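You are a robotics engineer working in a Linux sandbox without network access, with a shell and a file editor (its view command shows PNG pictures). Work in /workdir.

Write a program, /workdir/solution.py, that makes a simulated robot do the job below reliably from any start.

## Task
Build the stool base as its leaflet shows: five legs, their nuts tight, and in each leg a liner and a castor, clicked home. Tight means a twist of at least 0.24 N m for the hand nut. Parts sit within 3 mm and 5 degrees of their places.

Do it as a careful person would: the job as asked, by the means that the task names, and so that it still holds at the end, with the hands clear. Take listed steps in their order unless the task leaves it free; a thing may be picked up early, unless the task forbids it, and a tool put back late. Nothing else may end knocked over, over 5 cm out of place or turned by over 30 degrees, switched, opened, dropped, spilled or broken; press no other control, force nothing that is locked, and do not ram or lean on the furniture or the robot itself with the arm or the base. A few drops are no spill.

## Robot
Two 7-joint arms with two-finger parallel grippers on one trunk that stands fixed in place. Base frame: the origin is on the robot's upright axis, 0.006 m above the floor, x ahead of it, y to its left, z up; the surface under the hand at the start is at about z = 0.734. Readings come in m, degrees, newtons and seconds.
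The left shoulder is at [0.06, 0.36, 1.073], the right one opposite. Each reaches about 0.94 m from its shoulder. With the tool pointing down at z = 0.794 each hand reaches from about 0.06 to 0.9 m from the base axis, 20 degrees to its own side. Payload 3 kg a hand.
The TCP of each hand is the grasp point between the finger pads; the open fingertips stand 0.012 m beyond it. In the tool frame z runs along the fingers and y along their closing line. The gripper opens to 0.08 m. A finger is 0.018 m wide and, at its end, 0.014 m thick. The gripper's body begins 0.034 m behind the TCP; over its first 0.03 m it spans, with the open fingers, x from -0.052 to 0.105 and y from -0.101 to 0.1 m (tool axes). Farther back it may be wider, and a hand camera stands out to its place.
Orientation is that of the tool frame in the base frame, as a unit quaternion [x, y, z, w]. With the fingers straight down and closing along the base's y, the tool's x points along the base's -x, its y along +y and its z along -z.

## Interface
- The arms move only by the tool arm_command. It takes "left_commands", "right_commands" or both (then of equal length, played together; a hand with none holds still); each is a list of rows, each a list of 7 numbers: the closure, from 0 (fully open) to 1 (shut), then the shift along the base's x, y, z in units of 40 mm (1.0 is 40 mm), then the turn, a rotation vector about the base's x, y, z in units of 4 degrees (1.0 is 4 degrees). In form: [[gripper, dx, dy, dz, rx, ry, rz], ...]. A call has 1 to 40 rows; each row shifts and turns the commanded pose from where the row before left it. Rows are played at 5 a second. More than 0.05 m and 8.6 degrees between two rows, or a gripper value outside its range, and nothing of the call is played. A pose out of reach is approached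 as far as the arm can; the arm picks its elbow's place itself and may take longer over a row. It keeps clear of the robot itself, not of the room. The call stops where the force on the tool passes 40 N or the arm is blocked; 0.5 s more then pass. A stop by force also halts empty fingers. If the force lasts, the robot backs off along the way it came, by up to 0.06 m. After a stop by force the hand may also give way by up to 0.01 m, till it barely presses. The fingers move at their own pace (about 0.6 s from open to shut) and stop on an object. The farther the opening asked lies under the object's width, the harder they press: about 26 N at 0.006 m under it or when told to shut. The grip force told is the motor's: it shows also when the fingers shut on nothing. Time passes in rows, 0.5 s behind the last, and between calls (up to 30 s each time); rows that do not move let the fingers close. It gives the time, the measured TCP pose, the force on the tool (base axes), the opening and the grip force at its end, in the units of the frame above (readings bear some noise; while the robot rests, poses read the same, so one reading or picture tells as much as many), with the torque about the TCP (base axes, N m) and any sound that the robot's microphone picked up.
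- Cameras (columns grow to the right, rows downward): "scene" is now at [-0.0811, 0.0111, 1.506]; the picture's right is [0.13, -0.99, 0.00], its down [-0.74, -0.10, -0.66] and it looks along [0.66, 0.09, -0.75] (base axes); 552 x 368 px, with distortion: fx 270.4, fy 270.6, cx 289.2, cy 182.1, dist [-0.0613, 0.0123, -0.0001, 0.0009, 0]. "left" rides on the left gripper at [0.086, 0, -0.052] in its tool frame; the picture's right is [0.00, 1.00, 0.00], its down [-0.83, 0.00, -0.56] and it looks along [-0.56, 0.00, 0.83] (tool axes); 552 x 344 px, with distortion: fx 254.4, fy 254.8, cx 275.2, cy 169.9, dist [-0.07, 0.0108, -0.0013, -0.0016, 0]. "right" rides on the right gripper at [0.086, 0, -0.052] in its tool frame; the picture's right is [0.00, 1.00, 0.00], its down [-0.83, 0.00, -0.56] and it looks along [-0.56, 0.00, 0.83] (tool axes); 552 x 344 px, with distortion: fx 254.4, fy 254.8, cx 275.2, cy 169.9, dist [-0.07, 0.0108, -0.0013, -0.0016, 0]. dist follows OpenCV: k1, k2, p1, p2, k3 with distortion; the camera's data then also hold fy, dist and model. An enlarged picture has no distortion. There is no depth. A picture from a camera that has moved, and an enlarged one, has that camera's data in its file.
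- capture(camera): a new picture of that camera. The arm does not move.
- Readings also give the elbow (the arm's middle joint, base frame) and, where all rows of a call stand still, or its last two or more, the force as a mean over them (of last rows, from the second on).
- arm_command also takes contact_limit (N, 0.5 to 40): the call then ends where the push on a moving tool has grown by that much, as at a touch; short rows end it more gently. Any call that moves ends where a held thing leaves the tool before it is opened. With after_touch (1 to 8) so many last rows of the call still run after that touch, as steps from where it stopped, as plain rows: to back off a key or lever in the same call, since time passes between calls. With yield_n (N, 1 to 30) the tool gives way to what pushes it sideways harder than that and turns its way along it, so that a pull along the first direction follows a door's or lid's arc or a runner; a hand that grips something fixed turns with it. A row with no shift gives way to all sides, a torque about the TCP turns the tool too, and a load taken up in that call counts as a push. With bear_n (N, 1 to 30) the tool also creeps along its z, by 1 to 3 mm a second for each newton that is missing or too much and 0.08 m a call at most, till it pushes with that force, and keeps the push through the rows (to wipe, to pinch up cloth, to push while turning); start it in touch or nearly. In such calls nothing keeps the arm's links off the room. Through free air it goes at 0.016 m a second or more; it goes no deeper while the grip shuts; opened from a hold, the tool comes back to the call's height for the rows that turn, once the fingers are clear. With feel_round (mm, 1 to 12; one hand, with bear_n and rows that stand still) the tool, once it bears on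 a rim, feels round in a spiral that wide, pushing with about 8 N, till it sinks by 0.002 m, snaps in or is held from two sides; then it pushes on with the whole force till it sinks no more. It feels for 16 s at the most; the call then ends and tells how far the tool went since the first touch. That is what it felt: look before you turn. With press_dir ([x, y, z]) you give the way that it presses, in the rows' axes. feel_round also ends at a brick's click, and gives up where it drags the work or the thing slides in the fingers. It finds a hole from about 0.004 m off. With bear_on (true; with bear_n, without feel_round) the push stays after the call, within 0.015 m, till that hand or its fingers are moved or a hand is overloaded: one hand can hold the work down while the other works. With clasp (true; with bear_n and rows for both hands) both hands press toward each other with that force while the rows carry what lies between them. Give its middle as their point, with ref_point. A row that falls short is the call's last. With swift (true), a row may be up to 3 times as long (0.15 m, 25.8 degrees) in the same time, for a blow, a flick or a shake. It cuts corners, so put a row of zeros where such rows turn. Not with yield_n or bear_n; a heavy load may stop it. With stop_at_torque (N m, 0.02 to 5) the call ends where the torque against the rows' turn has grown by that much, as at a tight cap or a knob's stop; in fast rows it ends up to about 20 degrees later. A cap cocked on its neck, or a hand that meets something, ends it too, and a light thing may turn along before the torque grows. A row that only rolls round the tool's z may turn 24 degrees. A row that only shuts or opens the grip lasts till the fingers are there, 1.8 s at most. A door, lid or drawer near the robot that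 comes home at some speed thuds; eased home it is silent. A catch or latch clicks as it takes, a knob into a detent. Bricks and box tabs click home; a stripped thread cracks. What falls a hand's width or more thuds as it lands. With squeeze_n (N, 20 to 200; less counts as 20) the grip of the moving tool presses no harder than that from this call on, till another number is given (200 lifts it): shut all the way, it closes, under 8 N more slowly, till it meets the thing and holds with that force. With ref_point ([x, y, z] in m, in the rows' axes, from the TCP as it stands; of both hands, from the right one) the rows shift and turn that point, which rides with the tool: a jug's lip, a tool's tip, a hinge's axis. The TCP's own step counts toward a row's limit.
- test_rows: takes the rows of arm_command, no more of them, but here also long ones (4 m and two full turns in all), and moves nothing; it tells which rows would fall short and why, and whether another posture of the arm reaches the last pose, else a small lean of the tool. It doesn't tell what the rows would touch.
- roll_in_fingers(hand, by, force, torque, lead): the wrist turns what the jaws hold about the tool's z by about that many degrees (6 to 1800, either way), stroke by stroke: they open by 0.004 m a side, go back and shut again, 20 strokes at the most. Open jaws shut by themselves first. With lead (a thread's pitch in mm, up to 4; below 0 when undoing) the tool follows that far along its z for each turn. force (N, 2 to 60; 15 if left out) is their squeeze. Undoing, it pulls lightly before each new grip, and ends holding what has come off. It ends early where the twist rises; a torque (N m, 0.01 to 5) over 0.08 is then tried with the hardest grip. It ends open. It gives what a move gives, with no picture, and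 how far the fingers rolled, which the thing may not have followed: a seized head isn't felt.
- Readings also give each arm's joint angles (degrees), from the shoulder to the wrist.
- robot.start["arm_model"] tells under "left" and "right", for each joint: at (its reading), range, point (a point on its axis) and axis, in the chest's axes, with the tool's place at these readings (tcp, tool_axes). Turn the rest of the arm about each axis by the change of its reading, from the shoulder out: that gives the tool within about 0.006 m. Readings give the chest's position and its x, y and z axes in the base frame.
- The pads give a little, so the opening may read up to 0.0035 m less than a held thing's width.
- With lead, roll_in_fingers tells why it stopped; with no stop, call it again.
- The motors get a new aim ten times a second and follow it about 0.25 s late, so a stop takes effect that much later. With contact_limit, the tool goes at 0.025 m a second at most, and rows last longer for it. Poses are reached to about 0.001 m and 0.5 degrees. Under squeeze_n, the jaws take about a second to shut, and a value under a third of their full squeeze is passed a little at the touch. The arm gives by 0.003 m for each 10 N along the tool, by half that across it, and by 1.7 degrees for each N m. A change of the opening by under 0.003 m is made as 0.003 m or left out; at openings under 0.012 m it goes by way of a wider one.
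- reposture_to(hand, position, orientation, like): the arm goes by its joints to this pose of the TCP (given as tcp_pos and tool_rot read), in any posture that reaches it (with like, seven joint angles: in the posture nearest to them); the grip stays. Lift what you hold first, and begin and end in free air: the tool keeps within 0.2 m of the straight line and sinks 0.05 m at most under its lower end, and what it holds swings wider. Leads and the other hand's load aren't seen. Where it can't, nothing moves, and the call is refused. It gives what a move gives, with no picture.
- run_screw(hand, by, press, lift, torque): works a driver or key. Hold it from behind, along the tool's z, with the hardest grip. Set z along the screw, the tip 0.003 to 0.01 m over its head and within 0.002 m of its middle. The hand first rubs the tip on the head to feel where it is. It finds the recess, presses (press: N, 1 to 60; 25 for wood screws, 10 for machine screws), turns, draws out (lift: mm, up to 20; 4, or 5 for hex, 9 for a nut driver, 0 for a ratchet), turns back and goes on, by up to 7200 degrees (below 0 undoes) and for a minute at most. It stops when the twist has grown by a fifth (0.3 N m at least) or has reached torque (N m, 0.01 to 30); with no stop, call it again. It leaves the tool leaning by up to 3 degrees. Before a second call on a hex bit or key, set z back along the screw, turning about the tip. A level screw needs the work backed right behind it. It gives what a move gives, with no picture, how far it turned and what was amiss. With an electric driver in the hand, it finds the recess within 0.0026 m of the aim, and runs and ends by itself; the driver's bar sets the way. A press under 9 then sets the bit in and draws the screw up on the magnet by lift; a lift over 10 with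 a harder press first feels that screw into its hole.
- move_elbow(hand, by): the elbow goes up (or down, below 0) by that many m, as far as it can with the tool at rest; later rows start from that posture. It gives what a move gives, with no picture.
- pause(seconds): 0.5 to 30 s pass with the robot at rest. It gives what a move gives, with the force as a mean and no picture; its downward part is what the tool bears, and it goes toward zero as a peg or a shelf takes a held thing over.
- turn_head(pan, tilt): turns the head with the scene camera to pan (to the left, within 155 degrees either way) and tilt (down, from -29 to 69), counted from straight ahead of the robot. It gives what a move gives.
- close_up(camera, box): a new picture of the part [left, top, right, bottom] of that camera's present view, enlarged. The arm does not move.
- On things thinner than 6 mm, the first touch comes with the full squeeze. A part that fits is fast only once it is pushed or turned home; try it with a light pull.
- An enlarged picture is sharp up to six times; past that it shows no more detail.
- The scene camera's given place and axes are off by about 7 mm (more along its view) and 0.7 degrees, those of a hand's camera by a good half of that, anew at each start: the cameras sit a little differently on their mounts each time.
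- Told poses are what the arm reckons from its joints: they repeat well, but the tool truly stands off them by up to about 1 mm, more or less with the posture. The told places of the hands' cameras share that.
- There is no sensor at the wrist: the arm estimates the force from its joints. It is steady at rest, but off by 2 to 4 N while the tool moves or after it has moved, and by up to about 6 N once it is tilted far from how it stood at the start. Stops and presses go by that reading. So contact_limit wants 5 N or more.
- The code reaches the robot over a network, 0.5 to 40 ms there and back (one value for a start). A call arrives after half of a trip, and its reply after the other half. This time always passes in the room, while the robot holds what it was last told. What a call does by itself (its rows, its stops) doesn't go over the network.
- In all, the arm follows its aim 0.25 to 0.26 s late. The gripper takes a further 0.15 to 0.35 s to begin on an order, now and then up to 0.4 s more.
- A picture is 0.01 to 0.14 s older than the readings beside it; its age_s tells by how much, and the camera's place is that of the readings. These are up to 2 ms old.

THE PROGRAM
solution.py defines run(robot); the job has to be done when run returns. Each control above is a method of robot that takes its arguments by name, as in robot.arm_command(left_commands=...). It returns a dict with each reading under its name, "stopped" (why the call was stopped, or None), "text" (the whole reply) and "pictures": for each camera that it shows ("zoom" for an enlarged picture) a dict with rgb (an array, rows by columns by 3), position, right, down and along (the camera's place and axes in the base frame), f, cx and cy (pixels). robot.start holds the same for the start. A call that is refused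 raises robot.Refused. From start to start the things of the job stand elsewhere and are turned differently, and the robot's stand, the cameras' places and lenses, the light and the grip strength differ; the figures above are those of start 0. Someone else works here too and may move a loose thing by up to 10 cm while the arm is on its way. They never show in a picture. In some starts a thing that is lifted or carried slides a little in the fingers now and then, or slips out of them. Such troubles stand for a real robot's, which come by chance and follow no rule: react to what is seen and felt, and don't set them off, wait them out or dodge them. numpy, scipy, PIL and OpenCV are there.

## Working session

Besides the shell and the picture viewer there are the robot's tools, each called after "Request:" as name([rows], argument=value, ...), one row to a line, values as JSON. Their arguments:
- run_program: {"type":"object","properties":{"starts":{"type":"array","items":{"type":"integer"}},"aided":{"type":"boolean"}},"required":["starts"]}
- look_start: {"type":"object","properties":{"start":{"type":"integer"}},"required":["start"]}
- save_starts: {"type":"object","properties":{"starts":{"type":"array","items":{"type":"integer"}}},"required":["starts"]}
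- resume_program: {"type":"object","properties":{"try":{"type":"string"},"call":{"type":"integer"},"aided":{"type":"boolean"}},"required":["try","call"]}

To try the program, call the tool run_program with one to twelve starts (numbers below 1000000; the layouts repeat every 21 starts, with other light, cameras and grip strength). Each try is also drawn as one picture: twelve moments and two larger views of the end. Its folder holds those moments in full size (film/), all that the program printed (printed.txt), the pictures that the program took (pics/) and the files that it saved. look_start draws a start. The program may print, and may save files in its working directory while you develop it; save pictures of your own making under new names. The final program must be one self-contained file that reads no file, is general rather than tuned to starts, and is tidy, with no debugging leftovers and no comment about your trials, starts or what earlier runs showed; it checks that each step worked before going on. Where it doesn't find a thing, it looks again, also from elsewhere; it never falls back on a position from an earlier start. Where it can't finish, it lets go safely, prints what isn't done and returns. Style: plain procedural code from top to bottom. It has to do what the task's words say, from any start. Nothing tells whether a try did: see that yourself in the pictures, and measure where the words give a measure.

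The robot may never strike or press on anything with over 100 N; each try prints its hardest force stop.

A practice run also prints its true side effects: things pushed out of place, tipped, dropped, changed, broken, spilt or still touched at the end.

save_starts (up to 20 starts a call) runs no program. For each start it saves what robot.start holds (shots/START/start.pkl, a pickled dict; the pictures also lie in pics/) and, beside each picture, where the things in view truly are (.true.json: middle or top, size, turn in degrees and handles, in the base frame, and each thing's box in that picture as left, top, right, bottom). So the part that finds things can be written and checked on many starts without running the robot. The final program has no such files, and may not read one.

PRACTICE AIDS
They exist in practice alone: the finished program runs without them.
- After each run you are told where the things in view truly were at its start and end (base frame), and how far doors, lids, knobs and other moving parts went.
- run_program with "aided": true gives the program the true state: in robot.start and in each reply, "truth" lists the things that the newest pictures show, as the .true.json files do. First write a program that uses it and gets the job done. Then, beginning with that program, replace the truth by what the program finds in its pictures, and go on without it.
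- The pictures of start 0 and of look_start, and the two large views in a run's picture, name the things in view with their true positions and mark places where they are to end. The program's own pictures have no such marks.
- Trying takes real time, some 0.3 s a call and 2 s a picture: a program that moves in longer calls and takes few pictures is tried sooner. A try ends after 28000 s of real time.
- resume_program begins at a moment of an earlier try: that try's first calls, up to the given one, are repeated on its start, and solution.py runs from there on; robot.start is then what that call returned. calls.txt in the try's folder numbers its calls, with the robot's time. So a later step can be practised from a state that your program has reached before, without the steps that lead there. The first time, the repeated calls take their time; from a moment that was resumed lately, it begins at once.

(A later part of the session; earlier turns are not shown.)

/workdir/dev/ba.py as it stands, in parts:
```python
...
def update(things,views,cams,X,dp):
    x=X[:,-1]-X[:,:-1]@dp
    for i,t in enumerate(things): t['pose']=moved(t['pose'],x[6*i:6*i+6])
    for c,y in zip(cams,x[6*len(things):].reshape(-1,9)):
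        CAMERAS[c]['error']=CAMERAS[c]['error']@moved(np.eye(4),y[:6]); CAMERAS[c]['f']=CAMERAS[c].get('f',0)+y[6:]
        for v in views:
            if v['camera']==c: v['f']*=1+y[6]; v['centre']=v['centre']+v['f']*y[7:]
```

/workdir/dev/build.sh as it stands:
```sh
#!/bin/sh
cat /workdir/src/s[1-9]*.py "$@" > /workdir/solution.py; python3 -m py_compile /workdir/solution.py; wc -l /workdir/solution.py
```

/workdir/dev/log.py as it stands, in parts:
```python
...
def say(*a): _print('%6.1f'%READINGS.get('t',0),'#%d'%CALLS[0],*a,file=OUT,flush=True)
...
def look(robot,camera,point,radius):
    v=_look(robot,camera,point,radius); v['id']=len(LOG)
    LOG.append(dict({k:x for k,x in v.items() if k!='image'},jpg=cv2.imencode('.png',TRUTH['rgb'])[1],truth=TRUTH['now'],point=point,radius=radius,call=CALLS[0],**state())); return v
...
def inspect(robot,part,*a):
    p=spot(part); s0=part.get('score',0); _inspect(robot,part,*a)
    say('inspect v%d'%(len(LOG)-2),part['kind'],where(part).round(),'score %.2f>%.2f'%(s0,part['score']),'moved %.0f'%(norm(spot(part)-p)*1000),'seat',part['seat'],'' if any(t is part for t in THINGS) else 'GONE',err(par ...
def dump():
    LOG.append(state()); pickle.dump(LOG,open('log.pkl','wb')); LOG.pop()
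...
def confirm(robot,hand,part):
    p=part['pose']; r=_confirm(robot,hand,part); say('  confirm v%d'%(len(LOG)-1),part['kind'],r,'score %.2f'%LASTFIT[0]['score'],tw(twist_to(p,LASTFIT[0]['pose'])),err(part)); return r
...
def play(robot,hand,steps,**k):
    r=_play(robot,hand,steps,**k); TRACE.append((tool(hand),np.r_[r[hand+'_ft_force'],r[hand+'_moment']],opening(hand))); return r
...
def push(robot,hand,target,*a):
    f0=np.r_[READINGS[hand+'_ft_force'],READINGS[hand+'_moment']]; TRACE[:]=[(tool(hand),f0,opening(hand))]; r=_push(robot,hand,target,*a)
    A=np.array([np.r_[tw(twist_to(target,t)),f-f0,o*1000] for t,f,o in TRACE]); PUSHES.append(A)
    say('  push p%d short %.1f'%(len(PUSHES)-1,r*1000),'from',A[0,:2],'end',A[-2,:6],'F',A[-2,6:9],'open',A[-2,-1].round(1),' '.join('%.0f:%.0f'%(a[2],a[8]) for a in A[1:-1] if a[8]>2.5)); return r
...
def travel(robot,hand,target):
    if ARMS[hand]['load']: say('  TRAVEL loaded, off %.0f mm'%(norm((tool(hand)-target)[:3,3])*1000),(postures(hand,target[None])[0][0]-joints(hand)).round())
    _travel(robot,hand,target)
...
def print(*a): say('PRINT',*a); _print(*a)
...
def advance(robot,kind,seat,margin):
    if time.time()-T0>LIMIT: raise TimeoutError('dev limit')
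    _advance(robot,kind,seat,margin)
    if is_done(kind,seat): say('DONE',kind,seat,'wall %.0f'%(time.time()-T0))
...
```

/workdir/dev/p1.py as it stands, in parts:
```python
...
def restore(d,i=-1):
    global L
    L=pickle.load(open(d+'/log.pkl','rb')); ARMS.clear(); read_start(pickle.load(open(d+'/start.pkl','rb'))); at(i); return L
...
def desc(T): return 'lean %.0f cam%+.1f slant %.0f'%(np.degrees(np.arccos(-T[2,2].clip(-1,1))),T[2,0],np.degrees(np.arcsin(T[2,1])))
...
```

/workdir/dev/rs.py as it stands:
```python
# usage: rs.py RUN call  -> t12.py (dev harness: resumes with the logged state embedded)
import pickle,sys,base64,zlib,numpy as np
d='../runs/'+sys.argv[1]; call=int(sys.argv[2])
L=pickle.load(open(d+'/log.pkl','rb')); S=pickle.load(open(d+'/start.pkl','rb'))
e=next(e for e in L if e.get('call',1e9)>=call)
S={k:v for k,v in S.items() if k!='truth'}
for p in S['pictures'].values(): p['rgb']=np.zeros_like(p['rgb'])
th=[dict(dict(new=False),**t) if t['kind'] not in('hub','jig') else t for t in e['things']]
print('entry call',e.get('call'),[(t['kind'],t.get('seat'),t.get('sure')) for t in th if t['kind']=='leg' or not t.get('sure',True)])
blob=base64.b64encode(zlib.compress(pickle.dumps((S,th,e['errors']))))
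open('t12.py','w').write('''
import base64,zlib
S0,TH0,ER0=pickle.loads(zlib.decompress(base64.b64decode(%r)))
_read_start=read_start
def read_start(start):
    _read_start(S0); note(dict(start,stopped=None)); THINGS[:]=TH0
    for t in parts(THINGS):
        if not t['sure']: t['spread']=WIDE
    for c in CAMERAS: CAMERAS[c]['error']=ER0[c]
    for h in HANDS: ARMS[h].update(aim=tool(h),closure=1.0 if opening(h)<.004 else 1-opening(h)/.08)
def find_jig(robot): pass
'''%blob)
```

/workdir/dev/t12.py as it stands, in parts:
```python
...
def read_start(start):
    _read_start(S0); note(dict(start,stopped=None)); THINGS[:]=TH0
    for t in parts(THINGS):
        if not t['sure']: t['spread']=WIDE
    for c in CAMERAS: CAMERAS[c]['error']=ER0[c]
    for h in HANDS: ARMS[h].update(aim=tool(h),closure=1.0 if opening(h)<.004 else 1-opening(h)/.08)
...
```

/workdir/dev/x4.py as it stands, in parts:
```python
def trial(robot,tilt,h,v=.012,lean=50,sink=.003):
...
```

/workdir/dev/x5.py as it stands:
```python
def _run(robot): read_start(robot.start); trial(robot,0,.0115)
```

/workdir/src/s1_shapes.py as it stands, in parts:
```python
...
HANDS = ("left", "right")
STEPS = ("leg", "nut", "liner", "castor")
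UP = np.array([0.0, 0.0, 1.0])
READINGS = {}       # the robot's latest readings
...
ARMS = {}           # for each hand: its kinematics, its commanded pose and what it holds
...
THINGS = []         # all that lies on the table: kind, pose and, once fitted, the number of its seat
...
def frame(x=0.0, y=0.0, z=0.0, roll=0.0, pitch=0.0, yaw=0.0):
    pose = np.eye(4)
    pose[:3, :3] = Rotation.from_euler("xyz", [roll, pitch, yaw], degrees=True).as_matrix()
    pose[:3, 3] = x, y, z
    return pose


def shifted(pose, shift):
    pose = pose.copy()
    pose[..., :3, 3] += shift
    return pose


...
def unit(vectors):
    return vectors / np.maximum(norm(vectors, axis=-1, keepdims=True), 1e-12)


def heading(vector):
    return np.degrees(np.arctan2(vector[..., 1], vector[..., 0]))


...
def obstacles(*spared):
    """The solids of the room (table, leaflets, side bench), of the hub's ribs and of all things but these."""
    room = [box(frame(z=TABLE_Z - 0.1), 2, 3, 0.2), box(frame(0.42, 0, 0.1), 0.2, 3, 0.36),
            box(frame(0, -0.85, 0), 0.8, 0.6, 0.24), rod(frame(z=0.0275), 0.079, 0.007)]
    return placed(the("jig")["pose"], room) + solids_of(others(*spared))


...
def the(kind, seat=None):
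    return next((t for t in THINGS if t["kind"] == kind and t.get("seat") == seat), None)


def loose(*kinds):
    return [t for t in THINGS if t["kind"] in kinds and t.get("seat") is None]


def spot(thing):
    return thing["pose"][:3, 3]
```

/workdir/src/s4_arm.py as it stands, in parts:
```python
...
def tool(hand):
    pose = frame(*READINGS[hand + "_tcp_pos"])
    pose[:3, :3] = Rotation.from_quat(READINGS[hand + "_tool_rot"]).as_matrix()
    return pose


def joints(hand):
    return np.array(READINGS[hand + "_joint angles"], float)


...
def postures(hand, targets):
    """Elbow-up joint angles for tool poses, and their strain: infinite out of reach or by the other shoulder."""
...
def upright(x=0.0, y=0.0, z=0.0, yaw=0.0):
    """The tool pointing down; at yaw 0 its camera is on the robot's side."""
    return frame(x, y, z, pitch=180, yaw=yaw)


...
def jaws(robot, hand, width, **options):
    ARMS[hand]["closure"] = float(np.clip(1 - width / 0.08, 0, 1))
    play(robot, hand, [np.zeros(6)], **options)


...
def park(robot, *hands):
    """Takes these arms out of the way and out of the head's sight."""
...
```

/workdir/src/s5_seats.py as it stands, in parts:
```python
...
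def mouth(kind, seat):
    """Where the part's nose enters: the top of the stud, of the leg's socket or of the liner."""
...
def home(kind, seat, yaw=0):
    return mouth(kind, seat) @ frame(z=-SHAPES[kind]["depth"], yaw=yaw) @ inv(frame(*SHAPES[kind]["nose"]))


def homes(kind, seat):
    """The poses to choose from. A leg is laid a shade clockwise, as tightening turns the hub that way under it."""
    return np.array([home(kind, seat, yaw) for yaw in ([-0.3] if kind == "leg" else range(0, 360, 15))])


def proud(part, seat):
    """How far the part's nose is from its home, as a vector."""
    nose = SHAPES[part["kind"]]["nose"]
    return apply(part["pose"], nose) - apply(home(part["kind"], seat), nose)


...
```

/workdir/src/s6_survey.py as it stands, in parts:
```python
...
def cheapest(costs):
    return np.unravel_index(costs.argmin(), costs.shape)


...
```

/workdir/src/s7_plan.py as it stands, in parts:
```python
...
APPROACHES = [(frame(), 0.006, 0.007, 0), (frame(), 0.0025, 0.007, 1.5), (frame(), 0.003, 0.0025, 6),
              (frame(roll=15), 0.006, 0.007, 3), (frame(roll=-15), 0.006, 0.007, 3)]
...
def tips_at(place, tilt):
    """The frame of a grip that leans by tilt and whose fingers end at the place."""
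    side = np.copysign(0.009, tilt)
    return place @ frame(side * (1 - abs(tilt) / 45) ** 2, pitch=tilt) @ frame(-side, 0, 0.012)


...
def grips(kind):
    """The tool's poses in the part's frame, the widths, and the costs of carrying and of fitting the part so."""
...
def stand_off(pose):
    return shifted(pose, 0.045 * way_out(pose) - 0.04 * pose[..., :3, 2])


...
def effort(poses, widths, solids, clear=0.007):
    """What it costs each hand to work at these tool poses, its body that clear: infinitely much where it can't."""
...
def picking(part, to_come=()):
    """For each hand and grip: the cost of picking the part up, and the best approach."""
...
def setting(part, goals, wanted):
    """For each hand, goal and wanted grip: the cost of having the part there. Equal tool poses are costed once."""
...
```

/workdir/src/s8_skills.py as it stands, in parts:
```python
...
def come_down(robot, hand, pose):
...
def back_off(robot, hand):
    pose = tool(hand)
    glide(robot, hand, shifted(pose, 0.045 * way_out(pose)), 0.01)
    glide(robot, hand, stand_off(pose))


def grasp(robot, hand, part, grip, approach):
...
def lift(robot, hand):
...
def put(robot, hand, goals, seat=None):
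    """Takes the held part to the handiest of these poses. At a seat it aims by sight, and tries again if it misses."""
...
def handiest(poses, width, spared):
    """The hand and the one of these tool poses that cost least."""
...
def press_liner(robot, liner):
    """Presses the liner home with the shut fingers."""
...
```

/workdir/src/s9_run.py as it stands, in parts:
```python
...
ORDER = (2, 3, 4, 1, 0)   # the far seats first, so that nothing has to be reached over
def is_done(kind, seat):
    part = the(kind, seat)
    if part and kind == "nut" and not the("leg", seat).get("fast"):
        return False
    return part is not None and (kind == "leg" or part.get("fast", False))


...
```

```bash
cd /workdir/dev; cat > far4.py <<'EOF'
import sys; sys.argv=['x']
exec(open('p1.py').read())
restore('../runs/038_start5021')
for k in STEPS[:2]:
    for seat in ORDER[1:]: loose(k)[0].update(pose=shifted(home(k,seat),-.008*UP*(k=='nut')),seat=seat)
m=mouth('liner',2); S=ARMS['left']['point'][0]
Ls=sorted(loose('liner'),key=lambda t:spot(t)[0])
for cam in (0,180):
  for tilt,lean,h in((0,50,.0115),(0,46,.013),(5,50,.0095),(5,47,.0105),(10,50,.0075),(10,48,.0075),(15,50,.005),(20,50,.003)):
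    grip=frame(-h,0,.012,pitch=tilt-lean)@upright(yaw=cam)
    C=np.array([effort(np.array([frame(*spot(t),yaw=y) for y in range(0,360,10)])@grip,.0375,obstacles(t))[0] for t in Ls])
    G=np.array([m@frame(pitch=-tilt,yaw=heading(m[:3,3]-S)+d)@frame(z=.02)@grip for d in(-10,-5,0,5,10)])
    print(cam,tilt,lean,h,C.min(1),effort(G,.0375,obstacles())[0],postures('left',G)[0][:,3].round())
c=loose('castor')[0]; Ls[0].update(pose=home('liner',2),seat=2)
C=setting(c,homes('castor',2),True).min(1)[0]; G=grips('castor'); T=C+G[2]+G[3]
for i in np.argsort(T)[:8]: print((G[0][i][:3,3]*1000).round(),G[1][i],desc(G[0][i]),C[i].round(1),T[i].round(1))
EOF
python3 far4.py
```

```text
0 0 50 0.0115 [inf inf inf inf inf] [inf inf inf inf inf] [30. 33. 34. 33. 30.]
0 0 46 0.013 [ inf  inf 1.63 1.75  inf] [inf inf inf inf inf] [30. 33. 34. 33. 30.]
0 5 50 0.0095 [ inf  inf 1.7  1.86  inf] [ inf  inf  inf  inf 3.57] [31. 34. 35. 34. 31.]
0 5 47 0.0105 [ inf  inf 1.41 1.36  inf] [ inf  inf  inf  inf 3.26] [31. 34. 35. 34. 31.]
0 10 50 0.0075 [ inf  inf 1.47 1.33  inf] [ inf  inf  inf  inf 3.44] [32. 35. 36. 35. 32.]
0 10 48 0.0075 [ inf  inf 1.33 1.19  inf] [ inf  inf  inf  inf 3.37] [31. 34. 35. 34. 31.]
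0 15 50 0.005 [ inf  inf 1.21 1.05  inf] [ inf  inf  inf  inf 3.43] [32. 35. 36. 35. 32.]
0 20 50 0.003 [ inf 1.36 0.93 0.77 1.64] [ inf  inf  inf  inf 3.31] [33. 36. 37. 36. 33.]
180 0 50 0.0115 [inf inf inf inf inf] [ inf  inf 2.79 2.81  inf] [30. 33. 34. 33. 30.]
180 0 46 0.013 [1.79 1.75 1.76 1.91 2.06] [ inf 3.5  2.46 2.52  inf] [30. 33. 34. 33. 30.]
180 5 50 0.0095 [1.68 1.64 1.65 1.79 1.94] [ inf  inf 2.7  2.71 2.88] [31. 34. 35. 34. 31.]
180 5 47 0.0105 [1.34 1.28 1.29 1.44 1.64] [ inf  inf 2.44 2.48 2.7 ] [31. 34. 35. 34. 31.]
180 10 50 0.0075 [1.13 1.05 1.06 1.24 1.43] [ inf  inf 2.78 2.78 2.87] [32. 35. 36. 35. 32.]
180 10 48 0.0075 [0.91 0.82 0.83 1.01 1.21] [ inf  inf 2.54 2.57 2.78] [31. 34. 35. 34. 31.]
180 15 50 0.005 [0.68 0.63 0.63 0.78 0.96] [ inf  inf 2.83 2.82 2.91] [32. 35. 36. 35. 32.]
180 20 50 0.003 [0.51 0.51 0.52 0.62 0.78] [ inf  inf 2.81 2.8  2.85] [33. 36. 37. 36. 33.]
[ 0. 16.  0.] 0.05 lean 45 cam-0.7 slant 0 2.1 4.4
[  0. -16.   0.] 0.05 lean 45 cam-0.7 slant 0 2.1 4.5
[8. 0. 9.] 0.0448 lean 40 cam-0.6 slant 0 1.5 4.6
[ 0. 16.  0.] 0.05 lean 47 cam-0.7 slant -15 2.3 4.7
[  0. -16.   0.] 0.05 lean 41 cam-0.4 slant 30 2.6 5.0
[  0. -16.   0.] 0.05 lean 47 cam-0.7 slant -15 2.6 5.0
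[9. 0. 8.] 0.0448 lean 50 cam-0.8 slant 0 1.8 5.0
[ 0. 16.  0.] 0.05 lean 60 cam-0.9 slant 0 2.9 5.3
```

```bash
cd /workdir/dev; echo "def _run(robot): read_start(robot.start); trial(robot,0,.013,lean=46)" > x5.py; sh build.sh log.py t12.py x4.py x5.py
```

```text
2024 /workdir/solution.py
```

Request:
resume_program(try="038_start5021", call=290, aided=true)

```text
start 5021: the program ran to its end; ended at 438 s after 13 calls; force stops 1, the hardest at 83 N; side effects: none; picture: runs/042_start5021/film.png
truly, at the start (base frame, m): stool leg middle [0.53, -0.149, 0.762], turned -89.0 degrees; socket liner middle [0.541, 0.487, 0.77], turned -90.0 degrees; stool leg middle [0.61, -0.212, 0.762], turned -90.0 degrees; socket liner middle [0.617, 0.486, 0.77], turned -90.0 degrees; stool leg middle [0.68, -0.212, 0.762], turned -90.0 degrees; socket liner middle [0.693, 0.486, 0.77], turned -90.0 degrees; stool leg middle [0.846, -0.201, 0.762], turned 162.0 degrees; socket liner middle [0.769, 0.486, 0.77], turned -90.0 degrees; stool leg middle [0.903, -0.094, 0.762], turned 169.0 degrees; socket liner middle [0.845, 0.486, 0.77], turned -90.0 degrees; hand nut middle [0.541, 0.428, 0.782], turned -90.0 degrees; new castor middle [0.556, 0.549, 0.791], turned -90.0 degrees; hand nut middle [0.617, 0.427, 0.782], turned -90.0 degrees; new castor middle [0.545, 0.288, 0.772], turned 50.0 degrees; hand nut middle [0.693, 0.427, 0.782], turned -90.0 degrees; new castor middle [0.663, 0.28, 0.772], turned 132.0 degrees
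truly, at the end (base frame, m): stool leg middle [0.852, 0.069, 0.786], turned -37.0 degrees; socket liner middle [0.541, 0.487, 0.77], turned -90.0 degrees; stool leg middle [0.61, -0.212, 0.762], turned -90.0 degrees; socket liner middle [0.617, 0.488, 0.77], turned -23.0 degrees; stool leg middle [0.68, -0.212, 0.762], turned -90.0 degrees; socket liner middle [0.693, 0.486, 0.77], turned -90.0 degrees; stool leg middle [0.845, -0.201, 0.762], turned 162.0 degrees; socket liner middle [0.769, 0.486, 0.77], turned -90.0 degrees; stool leg middle [0.903, -0.094, 0.762], turned 169.0 degrees; socket liner middle [0.845, 0.486, 0.77], turned -90.0 degrees; hand nut middle [0.541, 0.428, 0.782], turned -90.0 degrees; new castor middle [0.556, 0.55, 0.791], turned -90.0 degrees; hand nut middle [0.79, 0.117, 0.804], turned -137.0 degrees; new castor middle [0.545, 0.289, 0.772], turned 51.0 degrees; hand nut middle [0.693, 0.427, 0.782], turned -90.0 degrees; new castor middle [0.663, 0.28, 0.772], turned 131.0 degrees
bot, hand, steps_to(ARMS[hand]["aim"], target, stride), **options)["stopped"]
               ~~~~^^^^^^^^^^^^^^^^^^^^^^^^^^^^^^^^^^^^^^^^^^^^^^^^^^^^^^^^^^^^^^^^^^^^^
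  File "solution.py", line 1950, in play
    r=_play(robot,hand,steps,**k); TRACE.append((tool(hand),np.r_[r[hand+'_ft_force'],r[hand+'_moment']],opening(hand))); return r
  File "solution.py", line 707, in play
    check_load(hand)
    ~~~~~~~~~~^^^^^^
  File "solution.py", line 695, in check_load
    raise Setback(f"the {part['kind']} has slipped out of the fingers")
<run_path>.Setback: the liner has slipped out of the fingers
```

```bash
cd /workdir/dev; cat ../runs/042_start5021/out.txt | cut -c1-170
```

```text
 422.5 #0 [2.1 1.8 1.9 1.8 1.9] 110 [0.6 0.5 0.8]
 428.1 #4   confirm v0 liner True score 0.89 [-0.1  0.1  0.1  0.   0.  -0. ] err [0.8 0.9 0.4] tilt 0/0
 434.9 #12 STOP arm_command stopped in row 1 (left hand): the force on the tool passed its limit at 83 N (the readings are from after the stop); the commanded pose is now
 436.1 #12 grip open 0.0 [ 1.9 -2.9  4.6  0.1  0.  -0.2]
 437.8 #13 PRINT bot, hand, steps_to(ARMS[hand]["aim"], target, stride), **options)["stopped"]
               ~~~~^^^^^^^^^^^^^^^^^^^^^^^^^^^^^^^^^^^^^^^^^^^^^^^^^^^^^^^^^^^^^^^^^^^^^
  File "solution.py", line 1950, in play
    r=_play(robot,hand,steps,**k); TRACE.append((tool(hand),np.r_[r[hand+'_ft_force'],r[hand+'_moment']],opening(hand))); return r
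  File "solution.py", line 707, in play
    check_load(hand)
    ~~~~~~~~~~^^^^^^
  File "solution.py", line 695, in check_load
    raise Setback(f"the {part['kind']} has slipped out of the fingers")
<run_path>.Setback: the liner has slipped out of the fingers
```

```bash
cd /workdir/dev; cat > far5.py <<'EOF'
import sys; sys.argv=['x']
exec(open('p1.py').read())
restore('../runs/038_start5021')
for k in STEPS[:2]:
    for seat in ORDER[1:]: loose(k)[0].update(pose=shifted(home(k,seat),-.008*UP*(k=='nut')),seat=seat)
S=ARMS['left']['point'][0]
ln=loose('liner')[0]; ln.update(pose=home('liner',2),seat=2); top=spot(ln)+.004*UP; hd=heading(top-S); print(norm(top-S),hd)
for w in (0,.02,.04,.06,.08):
  for back in (0,.004,.008,.010):
    opts=list(product(range(-60,61,5),(-35,-45,-52,-58),(0,180),(-1,1)))
    y=(w/2+.007)*(w>0)
    P=np.array([tips_at(frame(*top,yaw=hd+d)@frame(-back),t)@upright(yaw=s)@frame(y=f*y) for d,t,s,f in opts])
    C=effort(P,w,obstacles(ln)); sd,i=cheapest(C)
    print(w,back,HANDS[sd],'%.2f'%C.min(),opts[i],postures(HANDS[sd],P[i:i+1])[0].round(),'%.4f'%norm(P[i,:3,3]-S))
EOF
python3 far5.py
```

```text
0.9601750037221275 -21.680259527237073
0 0 left inf (-60, -35, 0, -1) [[ 14.  87.  13.  30.  22.  55. -77.]] 0.9561
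0 0.004 left inf (-60, -35, 0, -1) [[ 14.  87.  13.  30.  23.  55. -77.]] 0.9542
0 0.008 left inf (-60, -35, 0, -1) [[ 14.  87.  13.  30.  23.  55. -77.]] 0.9523
0 0.01 left 3.90 (5, -52, 180, -1) [[  20.   87.   -0.   33.  -21.    8. -157.]] 0.9427
0.02 0 left inf (-60, -35, 0, -1) [[ 15.  87.  11.  30.  25.  56. -77.]] 0.9420
0.02 0.004 left inf (-60, -35, 0, -1) [[ 15.  87.  11.  30.  25.  56. -77.]] 0.9400
0.02 0.008 left 2.89 (25, -52, 0, 1) [[ 21.  86.   0.  30. -54.  24.  67.]] 0.9388
0.02 0.01 left 2.54 (25, -52, 0, 1) [[ 21.  84.  -0.  34. -56.  23.  70.]] 0.9370
0.04 0 left inf (-60, -35, 0, -1) [[ 16.  87.   9.  30.  26.  57. -77.]] 0.9337
0.04 0.004 left 3.24 (25, -52, 0, 1) [[ 20.  85.  -0.  32. -54.  23.  67.]] 0.9384
0.04 0.008 left 2.34 (30, -52, 0, 1) [[ 21.  82.   0.  36. -60.  27.  76.]] 0.9333
0.04 0.01 left 2.18 (30, -52, 0, 1) [[ 21.  81.   0.  38. -61.  26.  78.]] 0.9316
0.06 0 left 2.78 (35, -52, 0, 1) [[ 22.  84.  -0.  31. -58.  32.  77.]] 0.9330
0.06 0.004 left 2.29 (35, -52, 0, 1) [[ 22.  81.  -0.  36. -61.  31.  81.]] 0.9297
0.06 0.008 left 2.02 (35, -52, 0, 1) [[ 22.  79.  -0.  40. -63.  31.  83.]] 0.9265
0.06 0.01 left 1.94 (30, -45, 0, 1) [[ 21.  80.  -0.  38. -46.  29.  64.]] 0.9286
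0.08 0 left 2.32 (40, -52, 0, 1) [[ 22.  80.   0.  38. -62.  35.  85.]] 0.9247
0.08 0.004 left 1.97 (35, -52, 0, 1) [[ 21.  78.  -0.  42. -65.  29.  84.]] 0.9245
0.08 0.008 left 1.72 (35, -45, 0, 1) [[ 21.  78.  -0.  41. -50.  32.  71.]] 0.9228
0.08 0.01 left 1.63 (35, -45, 0, 1) [[ 21.  77.   0.  42. -51.  31.  72.]] 0.9212
```

```bash
cd /workdir/dev; cat >> x4.py <<'EOF'

def onepress(robot,back=0.0):
    liner=min([t for t in THINGS if t['kind']=='liner'],key=lambda t:norm(spot(t)-mouth('liner',2)[:3,3])); S=ARMS['left']['point'][0]
    top=home('liner',2)[:3,3]+.004*UP; top=top-back*unit((top-S)*(1,1,0))
    P=np.array([tips_at(frame(*top,yaw=y),t)@upright(yaw=s)@frame(y=f*.047) for y in range(0,360,15) for t in (35,45,52) for s in (0,180) for f in(-1,1)])
    hand,pose=handiest(P,.08,liner); say(desc(pose),postures(hand,pose[None]))
    way=(proud(liner,2)[2]+.007)*UP
    travel(robot,hand,stand_off(shifted(pose,way))); jaws(robot,hand,.08); confirm(robot,hand,liner)
    come_down(robot,hand,shifted(pose,way)); look(robot,hand,spot(liner),.03)
    push(robot,hand,pose,31); say(PUSHES[-1][:,[0,1,2,6,7,8,12]],joints(hand)); look(robot,hand,spot(liner),.03)
    back_off(robot,hand); inspect(robot,liner); say('proud',proud(liner,2)*1000)
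EOF
echo "def _run(robot): read_start(robot.start); trial(robot,18,.003,lean=48); onepress(robot); onepress(robot)" > x5.py; sh build.sh log.py t12.py x4.py x5.py
```

```text
2035 /workdir/solution.py
```

Request:
resume_program(try="038_start5021", call=290, aided=true)

```text
start 5021: the program ran to its end; ended at 565 s after 118 calls; force stops 0; side effects: none; picture: runs/043_start5021/film.png
truly, at the start (base frame, m): stool leg middle [0.53, -0.149, 0.762], turned -89.0 degrees; socket liner middle [0.541, 0.487, 0.77], turned -90.0 degrees; stool leg middle [0.61, -0.212, 0.762], turned -90.0 degrees; socket liner middle [0.617, 0.486, 0.77], turned -90.0 degrees; stool leg middle [0.68, -0.212, 0.762], turned -90.0 degrees; socket liner middle [0.693, 0.486, 0.77], turned -90.0 degrees; stool leg middle [0.846, -0.201, 0.762], turned 162.0 degrees; socket liner middle [0.769, 0.486, 0.77], turned -90.0 degrees; stool leg middle [0.903, -0.094, 0.762], turned 169.0 degrees; socket liner middle [0.845, 0.486, 0.77], turned -90.0 degrees; hand nut middle [0.541, 0.428, 0.782], turned -90.0 degrees; new castor middle [0.556, 0.549, 0.791], turned -90.0 degrees; hand nut middle [0.617, 0.427, 0.782], turned -90.0 degrees; new castor middle [0.545, 0.288, 0.772], turned 50.0 degrees; hand nut middle [0.693, 0.427, 0.782], turned -90.0 degrees; new castor middle [0.663, 0.28, 0.772], turned 132.0 degrees
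truly, at the end (base frame, m): stool leg middle [0.852, 0.069, 0.786], turned -37.0 degrees; socket liner middle [0.541, 0.487, 0.77], turned -90.0 degrees; stool leg middle [0.61, -0.212, 0.762], turned -90.0 degrees; socket liner middle [0.617, 0.486, 0.77], turned -90.0 degrees; stool leg middle [0.68, -0.212, 0.762], turned -90.0 degrees; socket liner middle [0.916, 0.02, 0.794], turned -37.0 degrees; stool leg middle [0.845, -0.201, 0.762], turned 162.0 degrees; socket liner middle [0.769, 0.486, 0.77], turned -90.0 degrees; stool leg middle [0.903, -0.094, 0.762], turned 169.0 degrees; socket liner middle [0.845, 0.486, 0.77], turned -90.0 degrees; hand nut middle [0.541, 0.428, 0.782], turned -90.0 degrees; new castor middle [0.556, 0.55, 0.791], turned -90.0 degrees; hand nut middle [0.79, 0.117, 0.804], turned -137.0 degrees; new castor middle [0.545, 0.288, 0.772], turned 51.0 degrees; hand nut middle [0.693, 0.427, 0.782], turned -90.0 degrees; new castor middle [0.663, 0.28, 0.772], turned 131.0 degrees
```

```bash
cd /workdir/dev; cat ../runs/043_start5021/out.txt | sed 's/  */ /g' | cut -c1-170
```

```text
 422.5 #0 [0.8 0.5 0.6 0.5 0.8] 300 [0.7 0.5 0.8]
 427.9 #4 confirm v0 liner True score 0.89 [-0.2 -0.8 0.1 0. 0. -0. ] err [ 0.2 -0.1 0.3] tilt 0/0
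 435.9 #12 grip open 0.0239 [-0.3 -0.1 0.6 -0.1 0.2 -0. ]
 437.6 #14 hold v1 score 0.79 n116 [-0.2 0.1 0.3 0.2 0.1 0.1] open 0.0239 err [ 0.2 -0.1 0.8] tilt 0/0
 464.0 #27 carry 513 mm 26 s [-0.5 0.1 -0.3 -0. -0.2 0.1]
 464.0 #28 hold v2 score 0.73 n116 [ 0. 0. 0.3 -0. -0.4 -0. ] open 0.0239 err [ 0.3 -0.3 0.5] tilt 18/18
 464.0 #29 sight v3 score 0.78 n33 [0. 0.8 0. 0. ]
 464.0 #29 reach 0.9414 (array([[ 21.7, 84.2, 0. , 36.2, 1.1, 11.3, -181. ]]), array([1.7]))
 465.9 #30 at [-0.4 0. 8.3 0.2 0.2 0.2] [ 20.8 81.8 1.6 39.3 -2.9 10.8 -178.5]
 465.9 #31 hold v4 score 0.76 n117 [ 0. 0.3 -0.3 -0.1 0. -0. ] open 0.0239 err [-0.1 -0.7 0.4] tilt 18/18
 465.9 #32 sight v5 score 0.74 n66 [-0.2 -0.2 0. 0. ]
 465.9 #32 reach 0.9415 (array([[ 21.7, 84.4, 0. , 35.9, 0.8, 11.4, -180.7]]), array([1.7]))
 467.2 #33 at [-0.4 -0.1 5.2 0.1 0.2 0.2] [ 20.8 82.6 1.6 38.3 -3. 11. -178.5]
 470.4 #37 at [-0.4 0.2 5.1 -0.1 -0.2 -0.2] [ 20.6 82.6 2.3 38.7 -3. 10.3 -179.2]
 474.7 #43 push p0 short -4.2 from [-0.4 0.2] end [-0.6 0. -4.2 0.2 -0.4 0.1] F [-0.3 -1.2 0.3] open 23.2 
 474.7 #43 [[-0.4 0.2 5.1 0. 0. 0. 23.9]
 [-0.6 0.1 2.6 1.1 -1. 1.9 23.9]
 [-0.5 -0.3 1. -0.3 0.7 2.1 23.6]
 [-0.6 0.1 -1.4 2.2 -0.1 2.2 23.2]
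 [-0.4 -0.1 -2.2 1. -0.9 1.3 23.2]
 [-0.6 0. -4.2 -0.3 -1.2 0.3 23.2]
 [-0.6 0. -4.3 0. -1.3 0.3 23.2]] [ 21. 85.7 1.5 34.3 -3.2 11.6 -178.4]
 474.7 #44 held err [-1. 0.4 -0.3] tilt 18/17
 478.5 #48 left err [ 0.9 -1.1 15.5] tilt 0/0
 483.0 #52 inspect v8 liner [ 171. -127. 52.] score 0.76>0.84 moved 16 seat 2 err [ 0.2 -0. -0.7] tilt 0/0
 483.0 #52 [ -0.7 1.1 -16.2 -0. -0. 0. ]
 483.0 #52 lean 52 cam-0.8 slant 0 (array([[ 21.3, 79.2, -0. , 39.4, -63.1, 31.5, 83.6]]), array([1.1]))
 492.6 #55 confirm v10 liner True score 0.82 [ 0.4 0.2 0.4 0. -0.1 -0. ] err [ 0.6 0.2 -0.3] tilt 0/0
 511.9 #79 push p1 short -0.7 from [ 0.6 -0.1] end [ 1. -0.5 -0.7 -0.5 -0.5 -0.2] F [-2.6 2.1 32.1] open 79.4 0:4 -0:6 -0:7 -0:9 -1:11 -1:14 -0:19 -1:21 -1:21 -0:26 -1:26
 511.9 #79 [[ 0.6 -0.1 6.8 0. 0. 0. 80. ]
 [ 0.4 -0.1 4.2 0.5 0.2 -0.5 80. ]
 [ 0.5 0.1 2.3 0.4 -0.9 1.8 80. ]
 [ 0.6 -0. 0.6 -0.3 -1.5 0.5 80. ]
 [ 0.9 0.1 0.3 0.5 -1.3 3.6 80. ]
 [ 0.8 0.2 -0.1 -0.2 -0.2 6.4 79.7]
 [ 1.1 0.3 -0. 0.9 -1.6 6.9 80. ]
 [ 0.9 0.3 -0.1 0.3 -0.5 8.9 80. ]
 [ 0.7 0.4 -0.5 3. -0.3 11.4 80. ]
 [ 0.7 0.3 -0.5 3.6 -0.3 14.4 80. ]
 [ 0.9 -0. -0.3 -2.5 1.5 18.8 79.7]
 [ 0.8 0.1 -0.6 1. 2.4 20.9 79.7]
 [ 1. 0.2 -0.5 3. 1.6 21.2 79.7]
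 [ 0.8 -0. -0.4 1.1 -0.2 25.6 79.7]
 [ 0.5 0.1 -0.7 6.9 -1. 26. 80. ]
 [ 1. -0.5 -0.7 -2.6 2.1 32.1 79.4]
 [ 1.1 -0.3 -0.3 -1.4 0.1 1.7 80. ]] [ 21.1 79.6 -0.1 39. -63.6 30.6 84.5]
 524.7 #86 inspect v13 liner [ 171. -128. 52.] score 0.84>0.86 moved 2 seat 2 err [-0.2 -0.1 -0. ] tilt 0/0
 524.7 #86 proud [-1.1 -0. 0.5]
 524.7 #86 lean 52 cam-0.8 slant 0 (array([[ 21.3, 79.2, -0. , 39.4, -63.1, 31.5, 83.6]]), array([1.1]))
 533.0 #89 confirm v15 liner True score 0.82 [-0.1 1.3 0. 0. -0.1 -0. ] err [-0.3 1.1 0. ] tilt 0/0
 552.3 #111 push p2 short -0.6 from [ 0.2 -0.2] end [-0.2 -0. -0.6 -0.5 -0.5 0.1] F [ 5.1 0.1 32.6] open 80.0 0:4 0:6 0:8 -0:9 0:12 -0:13 -0:17 -0:20 -0:23 -1:24 -1:26 -1
 552.3 #111 [[ 0.2 -0.2 8.6 0. 0. 0. 80. ]
 [-0. 0.6 4.4 1.8 -0.6 2. 80. ]
 [ 0.3 0.6 2.7 0.9 0.4 0. 80. ]
 [-0.3 0.5 0.9 1.2 1.6 0.9 80. ]
 [-0.2 0.1 0.2 0.6 2.4 4. 79.7]
 [-0.3 0.3 0.1 2.4 1.7 6.5 79.7]
 [-0. 0.4 0.2 2.3 2. 8.2 80. ]
 [-0.1 0.4 -0.1 2.2 2.2 9.1 80. ]
 [-0. 0.2 0.1 0.1 2.6 11.6 79.4]
 [-0.1 0.4 -0.3 4. 1. 13.2 80. ]
 [ 0.1 0.3 -0.3 1.7 2.5 16.9 80. ]
 [-0. 0.3 -0.2 4.2 2. 19.9 80. ]
 [-0. -0.1 -0.4 1.5 3. 22.8 79.7]
 [ 0.1 -0.1 -0.5 -0.9 3. 23.8 79.4]
 [-0. -0.1 -0.5 0.7 3.7 26.5 79.4]
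 [-0. -0.1 -0.6 -0.7 4.8 28.2 79.7]
 [-0.2 -0. -0.6 5.1 0.1 32.6 80. ]
 [-0. -0.2 -0.2 0.5 3.1 2.1 80. ]] [ 21.5 79.1 -1. 39.7 -63. 30.6 85. ]
 565.2 #118 inspect v18 liner [ 170. -129. 51.] score 0.86>0.84 moved 2 seat 2 err [-0.5 -0.9 -1.2] tilt 0/0
 565.2 #118 proud [-1.4 -0.8 -0.8]
```

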